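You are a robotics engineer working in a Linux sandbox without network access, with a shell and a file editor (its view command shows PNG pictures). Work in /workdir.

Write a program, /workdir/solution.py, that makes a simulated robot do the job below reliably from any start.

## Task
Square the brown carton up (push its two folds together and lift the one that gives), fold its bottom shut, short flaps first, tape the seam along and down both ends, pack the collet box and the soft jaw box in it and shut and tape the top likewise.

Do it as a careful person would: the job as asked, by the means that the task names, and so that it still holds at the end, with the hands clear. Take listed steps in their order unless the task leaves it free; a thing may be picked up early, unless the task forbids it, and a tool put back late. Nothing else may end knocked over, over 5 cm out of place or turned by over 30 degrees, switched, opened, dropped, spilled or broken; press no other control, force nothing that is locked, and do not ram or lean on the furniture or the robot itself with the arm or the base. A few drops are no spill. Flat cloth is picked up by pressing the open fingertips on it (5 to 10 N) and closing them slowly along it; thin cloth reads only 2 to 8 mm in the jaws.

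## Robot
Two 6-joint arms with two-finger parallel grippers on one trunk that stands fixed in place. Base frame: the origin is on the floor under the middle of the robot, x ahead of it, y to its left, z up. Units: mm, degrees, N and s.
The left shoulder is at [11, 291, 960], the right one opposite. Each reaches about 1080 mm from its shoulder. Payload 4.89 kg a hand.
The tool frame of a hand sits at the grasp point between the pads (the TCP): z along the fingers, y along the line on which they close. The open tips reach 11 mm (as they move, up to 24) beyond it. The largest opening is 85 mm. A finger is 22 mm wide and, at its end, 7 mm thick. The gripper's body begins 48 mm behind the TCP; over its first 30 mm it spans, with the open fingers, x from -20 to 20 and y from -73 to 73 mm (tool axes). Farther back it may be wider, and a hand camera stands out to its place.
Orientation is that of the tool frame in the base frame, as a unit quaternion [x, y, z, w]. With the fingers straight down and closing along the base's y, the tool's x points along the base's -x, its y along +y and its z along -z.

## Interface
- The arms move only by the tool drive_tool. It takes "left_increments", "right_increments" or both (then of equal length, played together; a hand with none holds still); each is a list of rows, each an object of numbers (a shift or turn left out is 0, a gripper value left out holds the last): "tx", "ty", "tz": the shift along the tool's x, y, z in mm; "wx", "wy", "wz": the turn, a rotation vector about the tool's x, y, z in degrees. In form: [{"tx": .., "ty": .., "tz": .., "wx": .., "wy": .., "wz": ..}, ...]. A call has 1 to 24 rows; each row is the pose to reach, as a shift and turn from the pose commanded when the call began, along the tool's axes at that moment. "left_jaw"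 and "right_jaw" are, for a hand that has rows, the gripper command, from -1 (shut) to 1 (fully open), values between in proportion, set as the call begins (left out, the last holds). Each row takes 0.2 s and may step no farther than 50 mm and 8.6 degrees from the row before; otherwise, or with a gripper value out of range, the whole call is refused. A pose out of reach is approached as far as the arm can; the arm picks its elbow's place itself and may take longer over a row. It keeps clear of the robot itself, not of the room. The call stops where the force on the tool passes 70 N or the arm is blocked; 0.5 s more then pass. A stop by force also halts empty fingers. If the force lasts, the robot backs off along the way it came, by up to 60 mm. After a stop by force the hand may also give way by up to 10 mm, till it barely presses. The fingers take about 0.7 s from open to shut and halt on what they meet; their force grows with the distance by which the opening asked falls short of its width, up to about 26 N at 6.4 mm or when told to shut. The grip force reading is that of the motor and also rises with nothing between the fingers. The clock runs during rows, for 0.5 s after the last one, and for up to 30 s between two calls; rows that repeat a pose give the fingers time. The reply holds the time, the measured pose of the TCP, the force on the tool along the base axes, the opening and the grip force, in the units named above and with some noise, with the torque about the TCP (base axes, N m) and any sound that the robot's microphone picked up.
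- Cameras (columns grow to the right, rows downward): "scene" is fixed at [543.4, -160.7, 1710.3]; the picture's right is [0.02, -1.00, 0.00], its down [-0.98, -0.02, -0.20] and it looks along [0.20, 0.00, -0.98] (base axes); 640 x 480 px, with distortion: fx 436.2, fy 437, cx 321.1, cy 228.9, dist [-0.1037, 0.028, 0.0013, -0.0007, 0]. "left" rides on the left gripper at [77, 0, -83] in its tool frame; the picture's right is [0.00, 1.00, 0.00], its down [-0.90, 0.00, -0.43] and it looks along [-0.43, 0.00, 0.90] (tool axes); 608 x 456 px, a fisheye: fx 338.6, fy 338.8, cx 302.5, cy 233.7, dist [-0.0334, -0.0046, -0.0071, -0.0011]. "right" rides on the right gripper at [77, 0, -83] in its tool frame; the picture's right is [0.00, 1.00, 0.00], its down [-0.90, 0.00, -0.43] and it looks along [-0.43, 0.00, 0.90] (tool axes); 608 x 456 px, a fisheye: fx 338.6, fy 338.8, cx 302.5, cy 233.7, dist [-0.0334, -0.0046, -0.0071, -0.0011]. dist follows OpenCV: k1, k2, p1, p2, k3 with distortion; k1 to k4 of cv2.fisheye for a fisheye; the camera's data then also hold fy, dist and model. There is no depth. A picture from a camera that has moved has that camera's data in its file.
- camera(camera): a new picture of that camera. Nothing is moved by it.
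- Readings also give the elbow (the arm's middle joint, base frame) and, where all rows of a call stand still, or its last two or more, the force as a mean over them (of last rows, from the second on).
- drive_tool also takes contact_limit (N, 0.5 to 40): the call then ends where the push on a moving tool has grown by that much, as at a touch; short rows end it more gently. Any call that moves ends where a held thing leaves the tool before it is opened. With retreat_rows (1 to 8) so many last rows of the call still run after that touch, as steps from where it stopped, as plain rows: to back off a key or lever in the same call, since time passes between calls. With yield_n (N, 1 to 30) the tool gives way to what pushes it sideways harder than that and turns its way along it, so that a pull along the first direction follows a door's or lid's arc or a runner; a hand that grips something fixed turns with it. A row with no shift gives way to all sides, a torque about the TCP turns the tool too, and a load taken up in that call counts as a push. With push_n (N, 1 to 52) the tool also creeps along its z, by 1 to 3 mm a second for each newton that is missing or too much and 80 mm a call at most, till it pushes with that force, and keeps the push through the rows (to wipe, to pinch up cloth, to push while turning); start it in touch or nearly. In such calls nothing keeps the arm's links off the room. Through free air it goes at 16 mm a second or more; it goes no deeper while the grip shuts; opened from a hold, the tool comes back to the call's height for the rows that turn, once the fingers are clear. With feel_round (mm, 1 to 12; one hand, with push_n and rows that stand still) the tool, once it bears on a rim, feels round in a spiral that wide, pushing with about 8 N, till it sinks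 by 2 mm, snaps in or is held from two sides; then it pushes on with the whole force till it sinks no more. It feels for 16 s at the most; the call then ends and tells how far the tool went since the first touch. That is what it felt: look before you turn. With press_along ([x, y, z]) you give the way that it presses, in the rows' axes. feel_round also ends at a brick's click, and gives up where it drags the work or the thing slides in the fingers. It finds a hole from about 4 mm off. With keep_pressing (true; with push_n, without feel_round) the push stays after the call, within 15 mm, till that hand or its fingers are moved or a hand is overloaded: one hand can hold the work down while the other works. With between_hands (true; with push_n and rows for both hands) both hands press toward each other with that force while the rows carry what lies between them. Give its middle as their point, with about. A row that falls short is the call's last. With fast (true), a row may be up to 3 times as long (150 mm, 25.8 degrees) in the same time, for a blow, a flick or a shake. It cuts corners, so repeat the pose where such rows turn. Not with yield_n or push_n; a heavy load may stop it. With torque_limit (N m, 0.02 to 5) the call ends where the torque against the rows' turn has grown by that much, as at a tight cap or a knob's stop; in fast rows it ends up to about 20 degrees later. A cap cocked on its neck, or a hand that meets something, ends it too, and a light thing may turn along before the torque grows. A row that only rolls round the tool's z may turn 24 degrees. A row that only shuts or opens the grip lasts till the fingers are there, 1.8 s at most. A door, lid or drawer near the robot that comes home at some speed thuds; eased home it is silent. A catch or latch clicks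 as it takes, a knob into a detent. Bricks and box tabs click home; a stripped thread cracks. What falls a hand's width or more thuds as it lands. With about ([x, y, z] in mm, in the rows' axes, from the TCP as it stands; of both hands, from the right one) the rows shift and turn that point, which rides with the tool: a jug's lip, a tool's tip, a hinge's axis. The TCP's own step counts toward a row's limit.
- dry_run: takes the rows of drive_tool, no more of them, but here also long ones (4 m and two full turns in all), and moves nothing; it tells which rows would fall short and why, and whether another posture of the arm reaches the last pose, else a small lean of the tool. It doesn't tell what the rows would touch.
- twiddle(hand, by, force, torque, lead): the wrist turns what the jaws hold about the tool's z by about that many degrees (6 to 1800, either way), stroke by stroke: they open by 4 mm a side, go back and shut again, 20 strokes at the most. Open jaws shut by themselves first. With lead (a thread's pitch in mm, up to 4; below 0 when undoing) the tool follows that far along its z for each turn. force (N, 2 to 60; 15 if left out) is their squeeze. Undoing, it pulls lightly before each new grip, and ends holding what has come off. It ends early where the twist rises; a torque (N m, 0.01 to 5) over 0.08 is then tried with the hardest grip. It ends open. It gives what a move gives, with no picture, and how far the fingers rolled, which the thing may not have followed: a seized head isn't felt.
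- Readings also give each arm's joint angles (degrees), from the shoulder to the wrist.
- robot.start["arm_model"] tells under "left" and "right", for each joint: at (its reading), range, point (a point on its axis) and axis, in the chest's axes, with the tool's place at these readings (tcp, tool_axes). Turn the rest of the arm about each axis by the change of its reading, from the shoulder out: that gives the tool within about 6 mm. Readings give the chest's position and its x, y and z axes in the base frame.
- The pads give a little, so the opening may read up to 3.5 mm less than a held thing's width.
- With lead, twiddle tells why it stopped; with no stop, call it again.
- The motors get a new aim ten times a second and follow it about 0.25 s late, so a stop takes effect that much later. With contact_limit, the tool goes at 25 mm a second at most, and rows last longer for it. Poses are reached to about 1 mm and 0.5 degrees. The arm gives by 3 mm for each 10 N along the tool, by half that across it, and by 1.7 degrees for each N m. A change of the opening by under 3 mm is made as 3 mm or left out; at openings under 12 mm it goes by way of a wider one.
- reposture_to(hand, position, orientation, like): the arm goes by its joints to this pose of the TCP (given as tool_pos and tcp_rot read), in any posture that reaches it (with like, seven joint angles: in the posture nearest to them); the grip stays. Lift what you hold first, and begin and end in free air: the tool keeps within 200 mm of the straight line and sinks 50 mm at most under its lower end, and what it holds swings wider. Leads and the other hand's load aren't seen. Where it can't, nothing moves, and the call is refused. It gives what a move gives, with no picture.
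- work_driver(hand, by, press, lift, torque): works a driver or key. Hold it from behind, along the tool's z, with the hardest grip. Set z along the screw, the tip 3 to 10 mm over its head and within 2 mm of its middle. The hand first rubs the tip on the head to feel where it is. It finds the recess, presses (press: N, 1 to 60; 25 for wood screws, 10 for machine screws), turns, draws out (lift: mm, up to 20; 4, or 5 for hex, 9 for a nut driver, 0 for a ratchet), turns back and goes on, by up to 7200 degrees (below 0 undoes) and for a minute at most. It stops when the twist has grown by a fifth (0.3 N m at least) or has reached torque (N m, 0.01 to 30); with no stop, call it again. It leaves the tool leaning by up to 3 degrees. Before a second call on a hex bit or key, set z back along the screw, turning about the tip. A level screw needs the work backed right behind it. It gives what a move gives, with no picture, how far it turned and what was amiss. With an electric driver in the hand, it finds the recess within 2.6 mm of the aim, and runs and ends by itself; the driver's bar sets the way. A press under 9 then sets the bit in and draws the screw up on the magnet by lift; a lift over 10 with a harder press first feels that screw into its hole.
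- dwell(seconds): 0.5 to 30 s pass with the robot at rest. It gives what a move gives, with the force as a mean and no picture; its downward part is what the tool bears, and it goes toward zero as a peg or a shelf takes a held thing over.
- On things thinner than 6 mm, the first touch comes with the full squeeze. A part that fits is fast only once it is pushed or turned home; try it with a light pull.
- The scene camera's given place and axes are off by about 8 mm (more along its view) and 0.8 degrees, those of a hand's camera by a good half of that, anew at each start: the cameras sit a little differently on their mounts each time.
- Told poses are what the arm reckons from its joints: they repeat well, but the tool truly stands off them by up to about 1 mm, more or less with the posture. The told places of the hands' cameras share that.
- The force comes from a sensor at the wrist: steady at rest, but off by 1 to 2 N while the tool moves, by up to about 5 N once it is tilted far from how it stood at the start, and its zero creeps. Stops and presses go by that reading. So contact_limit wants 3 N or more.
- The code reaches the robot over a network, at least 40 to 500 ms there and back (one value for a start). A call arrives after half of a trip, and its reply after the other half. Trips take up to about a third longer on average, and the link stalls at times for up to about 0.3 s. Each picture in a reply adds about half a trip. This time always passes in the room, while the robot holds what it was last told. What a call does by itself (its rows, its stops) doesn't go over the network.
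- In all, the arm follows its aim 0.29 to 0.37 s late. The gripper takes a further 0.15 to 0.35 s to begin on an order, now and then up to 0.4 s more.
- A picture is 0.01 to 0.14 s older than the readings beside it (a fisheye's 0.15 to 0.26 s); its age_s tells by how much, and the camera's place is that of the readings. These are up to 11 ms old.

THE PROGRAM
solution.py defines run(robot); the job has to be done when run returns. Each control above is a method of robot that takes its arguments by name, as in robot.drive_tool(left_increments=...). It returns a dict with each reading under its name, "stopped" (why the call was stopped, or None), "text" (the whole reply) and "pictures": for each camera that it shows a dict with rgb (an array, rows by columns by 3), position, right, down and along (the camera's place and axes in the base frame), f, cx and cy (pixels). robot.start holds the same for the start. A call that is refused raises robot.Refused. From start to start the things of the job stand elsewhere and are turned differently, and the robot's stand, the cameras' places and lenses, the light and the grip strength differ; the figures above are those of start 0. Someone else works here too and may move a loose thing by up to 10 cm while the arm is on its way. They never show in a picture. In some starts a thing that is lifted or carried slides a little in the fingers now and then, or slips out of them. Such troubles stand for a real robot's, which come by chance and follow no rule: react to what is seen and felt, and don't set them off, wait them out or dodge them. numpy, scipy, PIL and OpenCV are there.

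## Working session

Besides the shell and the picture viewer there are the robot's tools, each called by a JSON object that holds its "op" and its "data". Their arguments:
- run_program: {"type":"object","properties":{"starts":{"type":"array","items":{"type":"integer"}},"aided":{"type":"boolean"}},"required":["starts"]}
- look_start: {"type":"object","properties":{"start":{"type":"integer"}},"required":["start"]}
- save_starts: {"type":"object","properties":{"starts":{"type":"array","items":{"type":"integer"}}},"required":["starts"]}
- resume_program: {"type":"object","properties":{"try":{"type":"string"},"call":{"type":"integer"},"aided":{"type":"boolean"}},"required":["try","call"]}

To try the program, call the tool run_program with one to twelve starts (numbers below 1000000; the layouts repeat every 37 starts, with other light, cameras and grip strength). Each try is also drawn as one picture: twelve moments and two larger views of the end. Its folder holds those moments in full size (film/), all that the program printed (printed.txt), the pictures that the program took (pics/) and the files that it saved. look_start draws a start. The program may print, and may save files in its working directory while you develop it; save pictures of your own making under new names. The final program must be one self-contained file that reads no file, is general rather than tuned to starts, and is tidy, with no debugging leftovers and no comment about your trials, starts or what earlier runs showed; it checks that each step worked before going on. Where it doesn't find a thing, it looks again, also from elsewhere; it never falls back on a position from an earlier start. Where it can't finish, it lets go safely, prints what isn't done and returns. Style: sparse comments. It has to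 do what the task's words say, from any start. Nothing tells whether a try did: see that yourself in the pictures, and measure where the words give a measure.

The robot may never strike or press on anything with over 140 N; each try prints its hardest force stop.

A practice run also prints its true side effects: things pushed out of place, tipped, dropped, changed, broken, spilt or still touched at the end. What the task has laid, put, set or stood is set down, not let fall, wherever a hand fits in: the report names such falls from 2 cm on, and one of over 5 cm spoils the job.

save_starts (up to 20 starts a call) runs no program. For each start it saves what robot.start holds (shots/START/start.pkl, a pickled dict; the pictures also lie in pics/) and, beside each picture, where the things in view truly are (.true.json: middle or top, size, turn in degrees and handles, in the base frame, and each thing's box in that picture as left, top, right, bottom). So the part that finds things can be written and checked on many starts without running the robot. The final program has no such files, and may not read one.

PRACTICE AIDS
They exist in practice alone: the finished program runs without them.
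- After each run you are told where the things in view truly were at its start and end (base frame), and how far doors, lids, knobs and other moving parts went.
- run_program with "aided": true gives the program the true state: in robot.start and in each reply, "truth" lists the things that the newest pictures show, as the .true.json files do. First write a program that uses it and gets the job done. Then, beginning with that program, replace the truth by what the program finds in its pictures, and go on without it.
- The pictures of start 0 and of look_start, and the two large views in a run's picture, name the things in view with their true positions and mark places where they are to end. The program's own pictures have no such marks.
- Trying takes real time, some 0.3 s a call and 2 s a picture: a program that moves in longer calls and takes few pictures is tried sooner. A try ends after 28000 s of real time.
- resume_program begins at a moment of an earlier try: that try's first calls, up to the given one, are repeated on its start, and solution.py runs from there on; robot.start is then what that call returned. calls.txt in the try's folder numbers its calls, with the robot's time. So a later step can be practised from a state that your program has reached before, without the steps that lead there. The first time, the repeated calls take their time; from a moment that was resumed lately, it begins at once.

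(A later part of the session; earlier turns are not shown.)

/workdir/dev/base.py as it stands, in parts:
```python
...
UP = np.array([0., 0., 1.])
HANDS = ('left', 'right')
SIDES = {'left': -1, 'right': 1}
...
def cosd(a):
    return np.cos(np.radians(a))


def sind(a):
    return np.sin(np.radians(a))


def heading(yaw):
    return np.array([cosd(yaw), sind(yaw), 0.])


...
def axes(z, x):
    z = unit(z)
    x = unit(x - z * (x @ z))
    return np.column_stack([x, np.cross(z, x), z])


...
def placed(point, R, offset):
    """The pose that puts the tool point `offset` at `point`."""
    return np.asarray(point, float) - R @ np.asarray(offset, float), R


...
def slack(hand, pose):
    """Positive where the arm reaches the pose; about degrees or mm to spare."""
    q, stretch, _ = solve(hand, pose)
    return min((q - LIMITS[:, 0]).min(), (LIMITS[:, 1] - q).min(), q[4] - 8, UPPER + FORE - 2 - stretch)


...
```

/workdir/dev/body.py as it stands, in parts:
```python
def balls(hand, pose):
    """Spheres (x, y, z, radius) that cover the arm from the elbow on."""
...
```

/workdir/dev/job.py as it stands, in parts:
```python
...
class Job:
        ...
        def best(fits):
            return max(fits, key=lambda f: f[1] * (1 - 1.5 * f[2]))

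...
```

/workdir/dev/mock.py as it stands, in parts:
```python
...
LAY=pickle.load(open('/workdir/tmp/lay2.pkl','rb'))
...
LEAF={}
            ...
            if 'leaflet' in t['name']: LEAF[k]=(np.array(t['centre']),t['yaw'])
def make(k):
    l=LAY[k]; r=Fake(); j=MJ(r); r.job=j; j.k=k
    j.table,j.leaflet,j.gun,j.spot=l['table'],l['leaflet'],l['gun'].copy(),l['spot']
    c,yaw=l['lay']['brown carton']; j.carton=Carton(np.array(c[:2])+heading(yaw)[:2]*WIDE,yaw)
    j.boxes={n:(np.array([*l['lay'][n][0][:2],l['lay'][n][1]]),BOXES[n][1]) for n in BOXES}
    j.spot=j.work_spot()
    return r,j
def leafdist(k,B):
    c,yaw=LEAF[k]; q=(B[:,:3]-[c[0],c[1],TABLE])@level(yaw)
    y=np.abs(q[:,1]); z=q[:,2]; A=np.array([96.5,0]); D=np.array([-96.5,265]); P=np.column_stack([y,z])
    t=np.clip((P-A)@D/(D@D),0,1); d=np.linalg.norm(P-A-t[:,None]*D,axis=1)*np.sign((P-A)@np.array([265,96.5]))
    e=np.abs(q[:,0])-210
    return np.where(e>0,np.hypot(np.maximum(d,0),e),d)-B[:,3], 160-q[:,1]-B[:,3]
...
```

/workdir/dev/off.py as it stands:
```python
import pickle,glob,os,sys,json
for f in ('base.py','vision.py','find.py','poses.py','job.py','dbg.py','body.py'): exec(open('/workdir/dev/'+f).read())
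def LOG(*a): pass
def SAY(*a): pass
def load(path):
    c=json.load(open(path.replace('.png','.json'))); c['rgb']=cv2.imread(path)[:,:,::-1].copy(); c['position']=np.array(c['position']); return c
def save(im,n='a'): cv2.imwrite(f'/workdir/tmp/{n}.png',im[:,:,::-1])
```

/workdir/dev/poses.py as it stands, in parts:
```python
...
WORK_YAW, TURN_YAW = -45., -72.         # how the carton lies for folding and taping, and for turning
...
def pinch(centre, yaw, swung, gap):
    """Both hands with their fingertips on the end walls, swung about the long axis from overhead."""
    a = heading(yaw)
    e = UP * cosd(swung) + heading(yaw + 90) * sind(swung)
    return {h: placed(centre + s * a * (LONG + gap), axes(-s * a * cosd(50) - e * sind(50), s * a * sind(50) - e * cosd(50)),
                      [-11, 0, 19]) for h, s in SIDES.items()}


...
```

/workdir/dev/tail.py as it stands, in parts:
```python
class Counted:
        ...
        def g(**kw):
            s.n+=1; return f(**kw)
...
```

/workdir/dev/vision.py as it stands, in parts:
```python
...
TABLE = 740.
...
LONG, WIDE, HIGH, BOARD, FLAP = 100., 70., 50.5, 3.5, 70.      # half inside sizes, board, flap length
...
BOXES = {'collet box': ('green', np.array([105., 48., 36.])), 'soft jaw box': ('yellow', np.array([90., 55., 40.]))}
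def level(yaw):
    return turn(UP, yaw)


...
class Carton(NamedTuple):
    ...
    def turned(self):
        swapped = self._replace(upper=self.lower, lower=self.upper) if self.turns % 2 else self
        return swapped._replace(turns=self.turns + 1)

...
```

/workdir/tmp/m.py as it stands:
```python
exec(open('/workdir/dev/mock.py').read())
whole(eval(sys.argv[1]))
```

View /workdir/runs/043_start60/film.png

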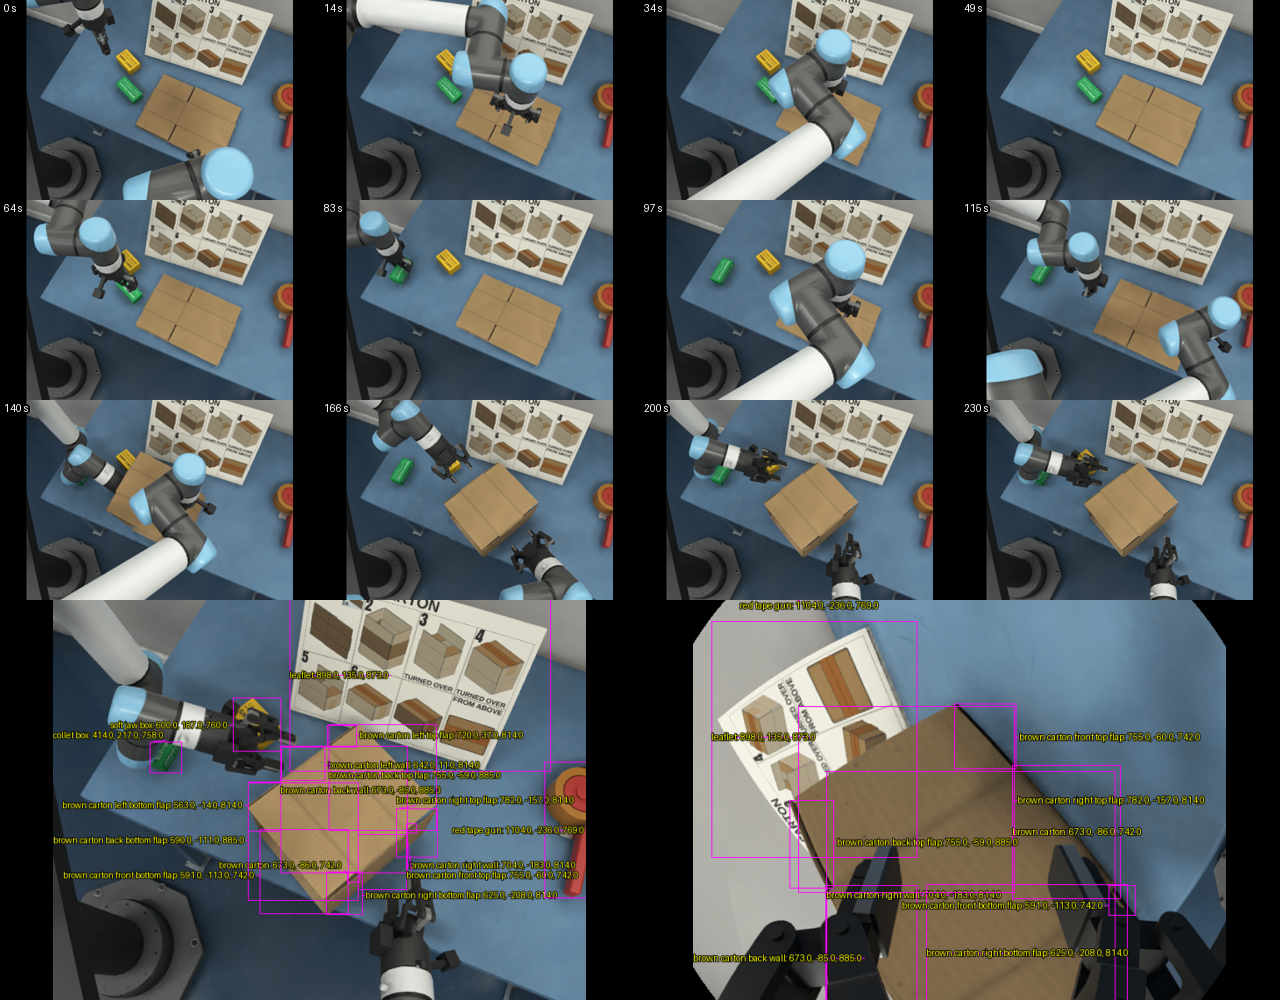

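```bash
cd /workdir; cat runs/043_start60/printed.txt | head; python3 tmp/m.py "(23,)"; python3 - <<'E'
exec(open('/workdir/dev/mock.py').read())
print(LEAF[23], LAY[23]['spot'], LAY[23]['leaflet'][:,0].round())
E
```

```text
TROUBLE 179.6 a move was stopped
TROUBLE 204.5 a move was stopped
TROUBLE 229.6 a move was stopped
GAVE UP in stand_up Trouble('a move was stopped')
346 852
square/lift_fold {'z': (2, 23, 33)}
stand_up/turn_to/handle {'leaf': (23, 23, 28)}
fold_bottom/shut/bend_flaps {'gap': (4, 23, (34, 34))}
tape/up_right_end {'gap': (33, 23, (31, 35))}
tape/along_seam {'gap': (13, 23, (34, 35)), 'gun': (22, 23, (3, 34))}
tape/lay_gun_down {'z': (-13, 23, 80)}
tape/expect/see_carton/end_views {'sR': (5, 23, None)}
turn_over/turn_to/handle {'leaf': (3, 23, 28)}
pack/splay/bend_flaps {'gap': (31, 23, (36, 36))}
pack/splay/expect/see_carton/end_views {'gap': (39, 23, (36, 36))}
fold_top/shut/bend_flaps {'gap': (4, 23, (34, 34))}
fold_top/shut/tuck {'gap': (36, 23, (37, 35))}
(array([898., 135., 873.]), -42.0) [675.9 -68.3] [[ 980.  -68.]
 [1040.  -44.]
 [1236.   36.]
 [1264.   48.]
 [1268.   52.]
 [1248.   72.]
 [1164.  148.]
 [ 924.  360.]
 [ 892.  388.]
 [ 872.  404.]
 [ 868.  404.]
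 [ 792.  344.]
 [ 788.  340.]
 [ 688.  228.]
 [ 672.  208.]
 [ 712.  168.]
 [ 764.  120.]
 [ 936.  -36.]
 [ 968.  -64.]
 [ 976.  -68.]]
```

```bash
cd /workdir; python3 - <<'E'
exec(open('/workdir/dev/mock.py').read())
for xy in ([671.5,-85.9],[690,-40],[612,-117]):
  for turns in (0,1,2):
    c=Carton(np.array(xy),-72.3,turns,90.)
    for gap_ in (45,-2):
        P=pinch(c.centre,c.yaw,-55,gap_)
        for h in HANDS:
            B=balls(h,P[h]); z=B[:,2]-B[:,3]-TABLE
            a,v=level(WORK_YAW)[:2,:2].T
            low=[(i,int((B[i,:2]-xy)@a),int((B[i,:2]-xy)@v),int(z[i])) for i in range(len(B)) if z[i]<75]
            print(xy,turns,gap_,h,low)
E
```

```text
[671.5, -85.9] 0 45 left [(7, -457, 97, 49), (19, -467, 114, 49), (20, -457, 97, 49), (21, -457, 97, 52), (22, -427, 41, 52), (23, -397, -14, 52), (24, -404, -18, 31), (25, -389, -10, 67), (33, -259, 110, 66), (36, -207, 35, 45), (37, -167, 65, 64)]
[671.5, -85.9] 0 45 right [(33, 240, -147, 66), (35, 149, -148, 45), (37, 150, -98, 64)]
[671.5, -85.9] 0 -2 left [(7, -407, 84, 49), (19, -415, 102, 49), (20, -407, 84, 49), (21, -407, 84, 52), (22, -381, 25, 52), (23, -356, -32, 52), (24, -364, -35, 31), (25, -348, -28, 67), (33, -217, 88, 66), (36, -166, 14, 45), (37, -125, 43, 64)]
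[671.5, -85.9] 0 -2 right [(33, 198, -125, 66), (35, 107, -127, 45), (37, 108, -76, 64)]
[671.5, -85.9] 1 45 left []
[671.5, -85.9] 1 45 right []
[671.5, -85.9] 1 -2 left []
[671.5, -85.9] 1 -2 right []
[671.5, -85.9] 2 45 left [(7, -457, 97, 49), (19, -467, 114, 49), (20, -457, 97, 49), (21, -457, 97, 52), (22, -427, 41, 52), (23, -397, -14, 52), (24, -404, -18, 31), (25, -389, -10, 67), (33, -259, 110, 66), (36, -207, 35, 45), (37, -167, 65, 64)]
[671.5, -85.9] 2 45 right [(33, 240, -147, 66), (35, 149, -148, 45), (37, 150, -98, 64)]
[671.5, -85.9] 2 -2 left [(7, -407, 84, 49), (19, -415, 102, 49), (20, -407, 84, 49), (21, -407, 84, 52), (22, -381, 25, 52), (23, -356, -32, 52), (24, -364, -35, 31), (25, -348, -28, 67), (33, -217, 88, 66), (36, -166, 14, 45), (37, -125, 43, 64)]
[671.5, -85.9] 2 -2 right [(33, 198, -125, 66), (35, 107, -127, 45), (37, 108, -76, 64)]
[690, -40] 0 45 left [(7, -468, 84, 50), (19, -479, 100, 50), (20, -468, 84, 50), (21, -468, 84, 53), (22, -431, 32, 53), (23, -395, -19, 53), (24, -402, -24, 32), (25, -387, -14, 67), (33, -259, 110, 66), (36, -207, 35, 45), (37, -167, 65, 64)]
[690, -40] 0 45 right [(33, 240, -147, 66), (35, 149, -148, 45), (37, 150, -98, 64)]
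[690, -40] 0 -2 left [(7, -418, 73, 49), (19, -427, 90, 49), (20, -418, 73, 49), (21, -418, 73, 52), (22, -386, 18, 52), (23, -355, -36, 52), (24, -362, -41, 31), (25, -347, -32, 67), (33, -217, 88, 66), (36, -166, 14, 45), (37, -125, 43, 64)]
[690, -40] 0 -2 right [(24, 94, -327, 70), (33, 198, -125, 66), (35, 107, -127, 45), (37, 108, -76, 64)]
[690, -40] 1 45 left []
[690, -40] 1 45 right []
[690, -40] 1 -2 left []
[690, -40] 1 -2 right []
[690, -40] 2 45 left [(7, -468, 84, 50), (19, -479, 100, 50), (20, -468, 84, 50), (21, -468, 84, 53), (22, -431, 32, 53), (23, -395, -19, 53), (24, -402, -24, 32), (25, -387, -14, 67), (33, -259, 110, 66), (36, -207, 35, 45), (37, -167, 65, 64)]
[690, -40] 2 45 right [(33, 240, -147, 66), (35, 149, -148, 45), (37, 150, -98, 64)]
[690, -40] 2 -2 left [(7, -418, 73, 49), (19, -427, 90, 49), (20, -418, 73, 49), (21, -418, 73, 52), (22, -386, 18, 52), (23, -355, -36, 52), (24, -362, -41, 31), (25, -347, -32, 67), (33, -217, 88, 66), (36, -166, 14, 45), (37, -125, 43, 64)]
[690, -40] 2 -2 right [(24, 94, -327, 70), (33, 198, -125, 66), (35, 107, -127, 45), (37, 108, -76, 64)]
[612, -117] 0 45 left [(7, -445, 109, 49), (19, -452, 127, 49), (20, -445, 109, 49), (21, -445, 109, 52), (22, -422, 49, 52), (23, -398, -9, 52), (24, -407, -12, 31), (25, -390, -5, 67), (33, -259, 110, 66), (36, -207, 35, 45), (37, -167, 65, 64)]
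[612, -117] 0 45 right [(33, 240, -147, 66), (35, 149, -148, 45), (37, 150, -98, 64)]
[612, -117] 0 -2 left [(7, -394, 94, 49), (19, -400, 113, 49), (20, -394, 94, 49), (21, -394, 94, 52), (22, -376, 33, 52), (23, -358, -27, 52), (24, -366, -29, 31), (25, -349, -24, 67), (33, -217, 88, 66), (36, -166, 14, 45), (37, -125, 43, 64)]
[612, -117] 0 -2 right [(33, 198, -125, 66), (35, 107, -127, 45), (37, 108, -76, 64)]
[612, -117] 1 45 left []
[612, -117] 1 45 right []
[612, -117] 1 -2 left []
[612, -117] 1 -2 right []
[612, -117] 2 45 left [(7, -445, 109, 49), (19, -452, 127, 49), (20, -445, 109, 49), (21, -445, 109, 52), (22, -422, 49, 52), (23, -398, -9, 52), (24, -407, -12, 31), (25, -390, -5, 67), (33, -259, 110, 66), (36, -207, 35, 45), (37, -167, 65, 64)]
[612, -117] 2 45 right [(33, 240, -147, 66), (35, 149, -148, 45), (37, 150, -98, 64)]
[612, -117] 2 -2 left [(7, -394, 94, 49), (19, -400, 113, 49), (20, -394, 94, 49), (21, -394, 94, 52), (22, -376, 33, 52), (23, -358, -27, 52), (24, -366, -29, 31), (25, -349, -24, 67), (33, -217, 88, 66), (36, -166, 14, 45), (37, -125, 43, 64)]
[612, -117] 2 -2 right [(33, 198, -125, 66), (35, 107, -127, 45), (37, 108, -76, 64)]
```

```bash
cd /workdir; cat > tmp/p.py <<'E'
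exec(open('/workdir/dev/mock.py').read())
def pinch2(centre, yaw, swung, gap, t):
    a = heading(yaw)
    e = UP * cosd(swung) + heading(yaw + 90) * sind(swung)
    return {h: placed(centre + s * a * (LONG + gap), axes(-s * a * cosd(t) - e * sind(t), s * a * sind(t) - e * cosd(t)),
                      [-11, 0, 19]) for h, s in SIDES.items()}
spots={k:make(k)[1].spot for k in LAY}
for yaw in (-72,-78,-66):
 for t in (50,55,58):
  for first in (-55,-50,-45):
    zl=[];lf=[];sl=[];wl=[];gp=[]
    for k,xy in spots.items():
        for turns in (0,1):
            c=Carton(xy,yaw,turns,90.); g=c.turned()
            for cen,sw,gp_ in ((c.centre,first,45),(c.centre,first,-2),(g.centre,first+90,30),(g.centre,first+90,-2),(np.array([*xy,TABLE+155]),first+90,-2),(np.array([*xy,TABLE+155]),first+45,-2),(np.array([*xy,TABLE+155]),first,-2)):
                P=pinch2(cen,yaw,sw,gp_,t); B={h:balls(h,P[h]) for h in HANDS}
                zl.append((B['left'][:33,2]-B['left'][:33,3]-TABLE).min())
                sl.append(min(slack(h,P[h]) for h in HANDS)); gp.append(gap(B['left'],B['right'])[0])
                if k in LEAF:
                    l,w=leafdist(k,np.vstack(list(B.values()))); lf.append((l.min(),k)); wl.append(w.min())
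    lf=sorted({k:min(x for x,kk in lf if kk==k) for _,k in lf}.items(),key=lambda x:x[1])[:4]
    print(yaw,t,first,'z',round(min(zl)),'slack',round(min(sl)),'gap',round(min(gp)),'wall',round(min(wl)),[(k,round(x)) for k,x in lf])
E
python3 tmp/p.py
```

```text
Traceback (most recent call last):
  File "/workdir/tmp/p.py", line 7, in <module>
    spots={k:make(k)[1].spot for k in LAY}
             ~~~~^^^
  File "<string>", line 61, in make
KeyError: 'brown carton'
```

```bash
cd /workdir; cat tmp/m2.py; python3 - <<'E'
exec(open('/workdir/dev/mock.py').read())
print([k for k in LAY if not all(n in LAY[k]['lay'] for n in ['brown carton',*BOXES])], len(LAY), len(LEAF))
E
```

```text
exec(open('/workdir/dev/mock.py').read())
ks=[k for k in LAY if all(n in LAY[k]['lay'] for n in ['brown carton',*BOXES])]; print(len(ks))
whole(ks)
[10] 35 13
```

```bash
cd /workdir; cat > tmp/leaf.py <<'E'
exec(open('/workdir/dev/mock.py').read())
def est(k):
    o=LAY[k]['leaflet']
    if o is None: return None
    o=o[:,0].astype(float); best=None
    for yaw in np.arange(-70,-20,.5):
        q=o@level(yaw)[:2,:2]; f=q[q[:,1]<q[:,1].min()+7]
        L=f[:,0].max()-f[:,0].min()
        if best is None or L>best[0]: best=(L,yaw,f)
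    L,yaw,f=best
    ys=[y for y in np.arange(-70,-20,.5) if (lambda q: np.ptp(q[q[:,1]<q[:,1].min()+7][:,0]))(o@level(y)[:2,:2])>L-12]
    yaw=np.mean(ys); q=o@level(yaw)[:2,:2]; f=q[q[:,1]<q[:,1].min()+7]
    c=level(yaw)[:2,:2]@np.array([f[:,0].min()+210,f[:,1].mean()+96.5])
    return c,yaw,L
out={}
for k in LAY:
    e=est(k); print(k,e,LEAF.get(k))
    if e: out[k]=(np.array([*e[0],873]),e[1])
out.update(LEAF); pickle.dump(out,open('/workdir/tmp/leaf.pkl','wb'))
E
python3 tmp/leaf.py
```

```text
0 (array([1004.6,  105.7]), np.float64(-38.25), np.float64(424.84469388012246)) None
1 (array([937.5,  86.8]), np.float64(-45.75), np.float64(421.44427697901045)) (array([929.,  84., 873.]), -47.0)
2 (array([1034.7,  253.4]), np.float64(-47.0), np.float64(421.8981480476062)) None
3 (array([1090.5,  -10.1]), np.float64(-58.75), np.float64(416.3997832305237)) None
4 (array([979.5,  89.9]), np.float64(-45.25), np.float64(421.4442769790104)) (array([968.,  91., 873.]), -45.0)
5 (array([1011.4,  126. ]), np.float64(-47.0), np.float64(418.9490387003657)) (array([994., 138., 873.]), -47.0)
7 (array([998.5,  40.9]), np.float64(-45.25), np.float64(418.64218427562264)) None
8 (array([954.1, 149.4]), np.float64(-53.0), np.float64(422.40964816408746)) (array([939., 143., 873.]), -53.0)
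9 (array([1037.2,  160.8]), np.float64(-44.75), np.float64(421.44427697901034)) None
10 (array([990.1, 137.9]), np.float64(-40.0), np.float64(429.19263760027485)) None
11 (array([1052.2,  171.2]), np.float64(-45.0), np.float64(427.10091583282644)) None
13 (array([1098.7,   62.8]), np.float64(-52.5), np.float64(419.99891721020657)) None
14 (array([1031.7,  173.9]), np.float64(-40.5), np.float64(413.9174449149228)) None
15 (array([978.1, 192.7]), np.float64(-43.5), np.float64(413.10501080071236)) None
16 (array([1157. ,   91.4]), np.float64(-40.5), np.float64(422.579357672667)) None
17 (array([1017.7,  205.3]), np.float64(-44.75), np.float64(418.6421842756226)) None
18 (array([985.7,   6.5]), np.float64(-50.0), np.float64(426.1061392667239)) (array([969.,   7., 873.]), -51.0)
19 (array([1025.2,    1. ]), np.float64(-43.0), np.float64(342.5308170429844)) (array([1017.,    9.,  873.]), -44.0)
20 (array([992.7,  62.1]), np.float64(-44.0), np.float64(410.207558110596)) (array([1003.,   56.,  873.]), -45.0)
21 (array([1035.9,  110.3]), np.float64(-34.0), np.float64(421.57718996004064)) (array([1026.,  110.,  873.]), -34.0)
22 (array([1062.2,  137.3]), np.float64(-50.75), np.float64(440.45426002959863)) None
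23 (array([891.4, 136.6]), np.float64(-42.5), np.float64(413.5686536020823)) (array([898., 135., 873.]), -42.0)
24 (array([1097. ,   95.4]), np.float64(-45.25), np.float64(415.86355079378654)) None
25 (array([1046.3,   32.8]), np.float64(-45.25), np.float64(424.29817695881314)) None
26 (array([1023.5,   -0.9]), np.float64(-44.75), np.float64(427.1009158328264)) (array([1003.,  -15.,  873.]), -45.0)
27 (array([1003.1,  151.6]), np.float64(-42.75), np.float64(418.94903870036575)) None
28 (array([1057.6,   65.5]), np.float64(-52.75), np.float64(416.8043751700174)) None
29 (array([1080.9,  119.4]), np.float64(-47.0), np.float64(421.8981480476061)) (array([1081.,  126.,  873.]), -48.0)
30 (array([979.9, 149.5]), np.float64(-38.0), np.float64(416.07686486637334)) None
31 (array([1080.9,  -64.3]), np.float64(-51.0), np.float64(415.41884834596317)) None
32 (array([1002.4,   98.6]), np.float64(-52.5), np.float64(419.2362348029225)) (array([1002.,  121.,  873.]), -52.0)
33 (array([1029.7,  105.4]), np.float64(-38.5), np.float64(417.9358747492155)) None
34 (array([1011.9,  114.7]), np.float64(-56.75), np.float64(422.75166541246307)) (array([1009.,  114.,  873.]), -57.0)
35 (array([1064.2,  102.6]), np.float64(-45.25), np.float64(429.95391762944325)) None
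36 (array([1012.7,  217.5]), np.float64(-52.0), np.float64(421.69155378210286)) None
```

```bash
cd /workdir; python3 - <<'E'
s=open('dev/mock.py').read()
a=s.index("LEAF={}"); b=s.index("def make(k)")
s=s[:a]+"LEAF=pickle.load(open('/workdir/tmp/leaf.pkl','rb')); del LAY[10]\n"+s[b:]
open('dev/mock.py','w').write(s)
E
time python3 tmp/p.py
```

```text
-72 50 -55 z 31 slack 19 gap 219 wall 103 [(23, 10), (30, 58), (8, 65), (1, 73)]
-72 50 -50 z 48 slack 17 gap 219 wall 92 [(23, -6), (30, 42), (8, 48), (1, 57)]
-72 50 -45 z 64 slack 1 gap 219 wall 80 [(23, -20), (30, 27), (8, 32), (1, 41)]
-72 55 -55 z 42 slack 23 gap 215 wall 103 [(23, 5), (30, 50), (8, 61), (1, 66)]
-72 55 -50 z 60 slack 10 gap 215 wall 91 [(23, -13), (30, 32), (8, 42), (1, 48)]
-72 55 -45 z 77 slack -7 gap 215 wall 79 [(23, -30), (30, 15), (8, 24), (1, 30)]
-72 58 -55 z 47 slack 25 gap 206 wall 104 [(23, 6), (30, 48), (8, 59), (1, 64)]
-72 58 -50 z 66 slack 6 gap 206 wall 91 [(23, -11), (30, 29), (8, 40), (1, 45)]
-72 58 -45 z 85 slack -12 gap 206 wall 79 [(23, -28), (30, 11), (8, 21), (1, 26)]
-78 50 -55 z 32 slack 21 gap 219 wall 84 [(23, -22), (30, 28), (8, 34), (1, 43)]
-78 50 -50 z 49 slack 24 gap 219 wall 73 [(23, -38), (30, 11), (8, 17), (1, 26)]
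-78 50 -45 z 66 slack 26 gap 219 wall 61 [(23, -53), (30, -5), (8, 0), (1, 10)]
-78 55 -55 z 42 slack 26 gap 215 wall 86 [(23, -15), (30, 23), (8, 33), (1, 39)]
-78 55 -50 z 60 slack 28 gap 215 wall 74 [(23, -31), (30, 6), (8, 15), (1, 21)]
-78 55 -45 z 78 slack 21 gap 215 wall 63 [(23, -47), (30, -10), (8, -1), (1, 4)]
-78 58 -55 z 47 slack 28 gap 206 wall 88 [(23, -10), (30, 19), (8, 36), (1, 36)]
-78 58 -50 z 66 slack 28 gap 206 wall 76 [(23, -27), (30, 1), (1, 17), (8, 18)]
-78 58 -45 z 85 slack 15 gap 206 wall 64 [(23, -43), (30, -17), (1, -1), (8, 0)]
-66 50 -55 z 31 slack 4 gap 219 wall 124 [(23, 38), (30, 90), (8, 94), (1, 104)]
-66 50 -50 z 48 slack -13 gap 219 wall 113 [(23, 21), (30, 74), (8, 77), (1, 89)]
-66 50 -45 z 64 slack -29 gap 219 wall 102 [(23, 5), (8, 60), (30, 60), (1, 74)]
-66 55 -55 z 42 slack 1 gap 215 wall 122 [(23, 35), (30, 79), (8, 89), (1, 95)]
-66 55 -50 z 60 slack -17 gap 215 wall 110 [(23, 17), (30, 61), (8, 70), (1, 77)]
-66 55 -45 z 77 slack -34 gap 215 wall 98 [(23, 0), (30, 45), (8, 52), (1, 60)]
-66 58 -55 z 47 slack -1 gap 206 wall 122 [(23, 31), (30, 74), (8, 87), (1, 90)]
-66 58 -50 z 66 slack -19 gap 206 wall 109 [(23, 12), (30, 55), (8, 68), (1, 71)]
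-66 58 -45 z 85 slack -37 gap 206 wall 97 [(23, -6), (30, 37), (8, 50), (1, 53)]
real	0m17.139s
user	0m17.270s
sys	0m0.052s
```

```bash
cd /workdir; nproc; for s in 103 110 100; do echo "--- $s"; sed -n '/== 4/,/== 5/p;/== 8/,/== 9/p' runs/043_start$s/log.txt | cut -c1-190 | head -16; done; echo; grep -E "grip|MSG|taped|laid" runs/043_start110/log.txt runs/043_start100/log.txt | cut -c1-170
```

```text
2
--- 103
== 4 fold_bottom call 125
  bent True t326 L [1.  0.3 2.2] R [-1.6  0.9  1.9] lbf=141 lw=88 rbf=162 c=[635, -80, 861] y=-46 t=90
carton t341 n136 1 [693.1 -34.3 -44.6  88.2  -0.6  87.5  -0.6  85.3] 109 0.17 | true [689.5 -33. ] lbf=85 lw=88 rbf=98 c=[636, -81, 861] y=-46 t=90
  bent True t356 L [-0.8  1.6  3.2] R [-0.1 -1.6  6.4] bbf=87 ftf=2 rbf=98 c=[649, -71, 861] y=-43 t=90
carton t370 n146 1 [701.5 -19.4 -41.9  90.5  48.2  89.   54.2  89.5] 165 0.09 | true [699. -19.] bbf=51 fbf=52 ftf=2 lbf=88 rbf=98 c=[649, -71, 861] y=-43 t=90
== 5 tape call 146
== 8 fold_top call 314
  bent True t847 L [-0.3  0.3  2.4] R [-0.1 -0.8  3.9] btf=-27 ftf=-22 ltf=115 rtf=121 c=[752, 20, 792] y=-47 t=90
carton t861 n326 3 [703.  -30.7 -45.8  91.8 -27.8  72.  -20.9  71.1] 90 0.17 | true [700. -30.] btf=-27 ftf=-22 ltf=68 rtf=72 c=[752, 20, 792] y=-47 t=90
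  pinched 3.6 t877 L [-0.8 -0.1  0.4] R [-0.1  0.8  2.9] btf=-27 ftf=-20 c=[752, 20, 792] y=-47 t=90
carton t903 n341 3 [702.6 -33.  -46.6  93.1 -26.9  86.4  34.6  86.6] 109 0.1 | true [701.5 -31. ] btf=-27 ftf=34 ltf=86 rtf=83 c=[753, 19, 792] y=-47 t=90
  bent True t920 L [-0.1  2.3  3.6] R [ 0.5 -2.2  1.9] btf=88 ftf=87 c=[753, 19, 792] y=-47 t=90
carton t934 n352 3 [704.5 -32.6 -46.3  91.3  48.8  89.3  52.9  89.7] 142 0.05 | true [702. -31.] btf=51 ftf=50 ltf=88 rtf=88 c=[753, 19, 792] y=-47 t=90
== 9 tape call 352
--- 110
== 4 fold_bottom call 127
  bent True t300 L [2.8 0.6 3.2] R [-2.1 -0.6  2. ] lbf=156 rbf=143 c=[614, 15, 861] y=-44 t=90
carton t314 n138 1 [664.8  66.2 -44.4  87.3  -1.1  86.9  -0.2  85.4] 121 0.05 | true [664.  66.] lbf=94 rbf=86 c=[613, 16, 861] y=-44 t=90
  bent True t328 L [2.6 0.7 6.7] R [ 0.  -2.6  3.8] bbf=85 btf=2 fbf=88 lbf=94 c=[611, 1, 861] y=-39 t=90
carton t341 n148 1 [656.8  55.1 -39.7  90.5  51.5  89.6  49.9  89.3] 225 0.02 | true [657.   55.5] bbf=50 btf=2 fbf=51 lbf=94 rbf=88 c=[611, 0, 861] y=-39 t=90
== 5 tape call 148
== 8 fold_top call 349
  bent True t854 L [1.  1.6 3.7] R [ 0.1 -0.1  4. ] btf=-26 ftf=-21 ltf=117 rtf=117 c=[713, 127, 792] y=-45 t=90
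carton t867 n361 3 [661.9  75.2 -45.   91.5 -24.5  71.7 -20.5  71.6] 92 0.16 | true [662.5  75.5] btf=-26 ftf=-21 ltf=69 rtf=70 c=[713, 127, 792] y=-45 t=90
  pinched 3.6 t882 L [-1.6  1.8  0.3] R [0.4 0.1 2.6] btf=-26 ftf=-20 c=[713, 127, 792] y=-45 t=90
carton t907 n376 3 [661.8  73.  -45.6  91.9 -24.2  86.6  32.7  86.5] 150 0.14 | true [662.5  74. ] btf=-26 ftf=34 ltf=86 rtf=83 c=[713, 126, 792] y=-45 t=90
  bent True t922 L [0.5 1.3 3.7] R [ 0.6 -2.5  4.4] btf=85 ftf=87 c=[713, 126, 792] y=-45 t=90
carton t935 n387 3 [661.9  76.7 -44.9  94.5  48.4  89.6  50.7  89.4] 211 0.07 | true [663.5  74.5] btf=49 ftf=50 ltf=88 rtf=88 c=[713, 126, 792] y=-45 t=90
== 9 tape call 387
--- 100
== 4 fold_bottom call 156
  bent True t366 L [ 1.1 -0.2  2.6] R [-1.7 -0.8  2.5] lbf=146 rbf=149 c=[564, -162, 861] y=-45 t=90
carton t381 n167 1 [ 613.7 -111.4  -45.    89.6    0.1   88.5   -0.6   88. ] 133 0.03 | true [ 616. -111.] lbf=88 c=[564, -162, 861] y=-45 t=90
  bent True t396 L [-0.7  2.3  4.3] R [-1.1 -3.1  5.6] bbf=87 fbf=88 lw=88 c=[574, -160, 861] y=-39 t=90
carton t410 n177 1 [ 619.4 -105.4  -38.7   88.1   52.6   89.5   50.5   89.7] 202 0.05 | true [ 621.5 -105.5] bbf=51 fbf=51 lbf=88 lw=88 c=[574, -160, 861] y=-39 t=90
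== 5 tape call 177
== 8 fold_top call 346
  bent True t868 L [0.4 0.6 4.2] R [ 0.  -0.6  3.2] btf=-23 ftf=-26 ltf=115 lw=88 rtf=118 c=[663, -65, 792] y=-45 t=90
carton t882 n358 3 [ 612.4 -117.   -45.4   92.1  -23.9   71.5  -26.2   71.3] 91 0.14 | true [ 613.5 -117.5] btf=-23 ftf=-26 ltf=69 lw=88 rtf=70 c=[663, -65, 792] y=-45 t=90
  pinched 3.7 t899 L [-0.4  0.8 -0.4] R [ 0.8 -0.1  2.2] btf=-23 ftf=-26 lw=88 c=[663, -65, 792] y=-45 t=90
carton t924 n373 3 [ 612.7 -118.6  -45.7   92.8  -22.3   86.2   32.7   86.3] 148 0.1 | true [ 614.5 -117. ] btf=-23 ftf=34 ltf=88 lw=88 rtf=82 c=[664, -65, 792] y=-46 t=90
TROUBLE t933 n375 a hand met something on its way down 
carton t953 n384 3 [ 612.5 -118.4  -45.7   92.6  -22.1   87.5   32.4   87.6] 149 0.09 | true [ 614.5 -117. ] btf=-23 ftf=34 ltf=88 lw=88 rtf=82 c=[664, -65, 792] y=-46 t=90
  pinched 3.7 t969 L [-0.4  1.8  1.5] R [ 0.2 -0.4  2.4] btf=-23 ftf=33 lw=88 c=[664, -65, 792] y=-46 t=90
carton t994 n399 3 [ 612.4 -118.8  -45.5   92.9  -21.9   86.2   33.1   86.3] 151 0.1 | true [ 614.5 -116.5] btf=-23 ftf=35 ltf=88 lw=88 rtf=82 c=[664, -65, 792] y=-45 t=90
TROUBLE t1002 n401 a hand met something on its way down 

runs/043_start110/log.txt:grip t402 n171 [-44.9  33.5   1.1   3. ] 40 0.0 {'yaw': 122.0, 'tilt': 97} 
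runs/043_start110/log.txt:grip t439 n188 [-44.2  33.    0.9   1.7] 42 0.0 {'yaw': -40.0, 'tilt': 90} 
runs/043_start110/log.txt:grip t452 n193 [-44.9  32.7   0.8   2. ] 38 0.0 {'yaw': -39.0, 'tilt': 90} 
runs/043_start110/log.txt:  MSG t 468.1 heard snap
runs/043_start110/log.txt:  laid [ 1.   0.1 -1.1] t486 L [1.5 0.7 1.2] R [-1.2  1.   3.2] lbf=94 c=[617, -2, 861] y=-38 t=90
runs/043_start110/log.txt:taped  [34.2 34.6 34.8 34.4 34.7 26.8 29.  28.7] 
runs/043_start110/log.txt:taped  [36.4 36.2 35.4 35.1 34.3 25.1 24.9 25.7] 
runs/043_start110/log.txt:grip t966 n398 [-42.7  28.8   0.9   2.9] 40 0.0 {'yaw': 130.0, 'tilt': 93} 
runs/043_start110/log.txt:grip t1004 n415 [-42.7  28.5   0.9   2. ] 35 0.0 {'yaw': -45.0, 'tilt': 90} 
runs/043_start110/log.txt:grip t1017 n420 [-43.2  28.5   0.9   2. ] 38 0.0 {'yaw': -45.0, 'tilt': 90} 
runs/043_start110/log.txt:  MSG t 1033.6 heard snap, rip, snap
runs/043_start110/log.txt:  laid [ 0.  0. -6.] t1050 L [1.1 0.5 1.4] R [-1.3  1.3  6.1]  c=[714, 125, 792] y=-45 t=90
runs/043_start110/log.txt:taped  [34.9 35.5 35.6 35.  35.  28.5 28.6 30.1] 
runs/043_start110/log.txt:taped  [37.2 36.9 36.4 35.8 35.4 27.9 28.1 28.6] 
runs/043_start100/log.txt:grip t441 n188 [-41.7  26.9   0.9   0.7] 36 0.0 {'yaw': 133.0, 'tilt': 91} 
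runs/043_start100/log.txt:grip t479 n205 [-42.2  26.6   0.8  -0.5] 35 0.0 {'yaw': -39.0, 'tilt': 90} 
runs/043_start100/log.txt:grip t493 n210 [-43.2  26.5   0.9  -0. ] 36 0.0 {'yaw': -39.0, 'tilt': 90} 
runs/043_start100/log.txt:  MSG t 510.6 heard snap
runs/043_start100/log.txt:  laid [ 2.5  2.4 29.4] t528 L [-0.1  0.1  0.1] R [-0.2  0.6  3.3] lw=88 c=[586, -166, 861] y=-36 t=90
runs/043_start100/log.txt:taped  [32.3 31.5 29.8 30.2 29.3 26.1 26.1 26.3] 
runs/043_start100/log.txt:taped  [38.3 38.1 38.  36.1 35.7 27.6 26.6 26.9] 
```

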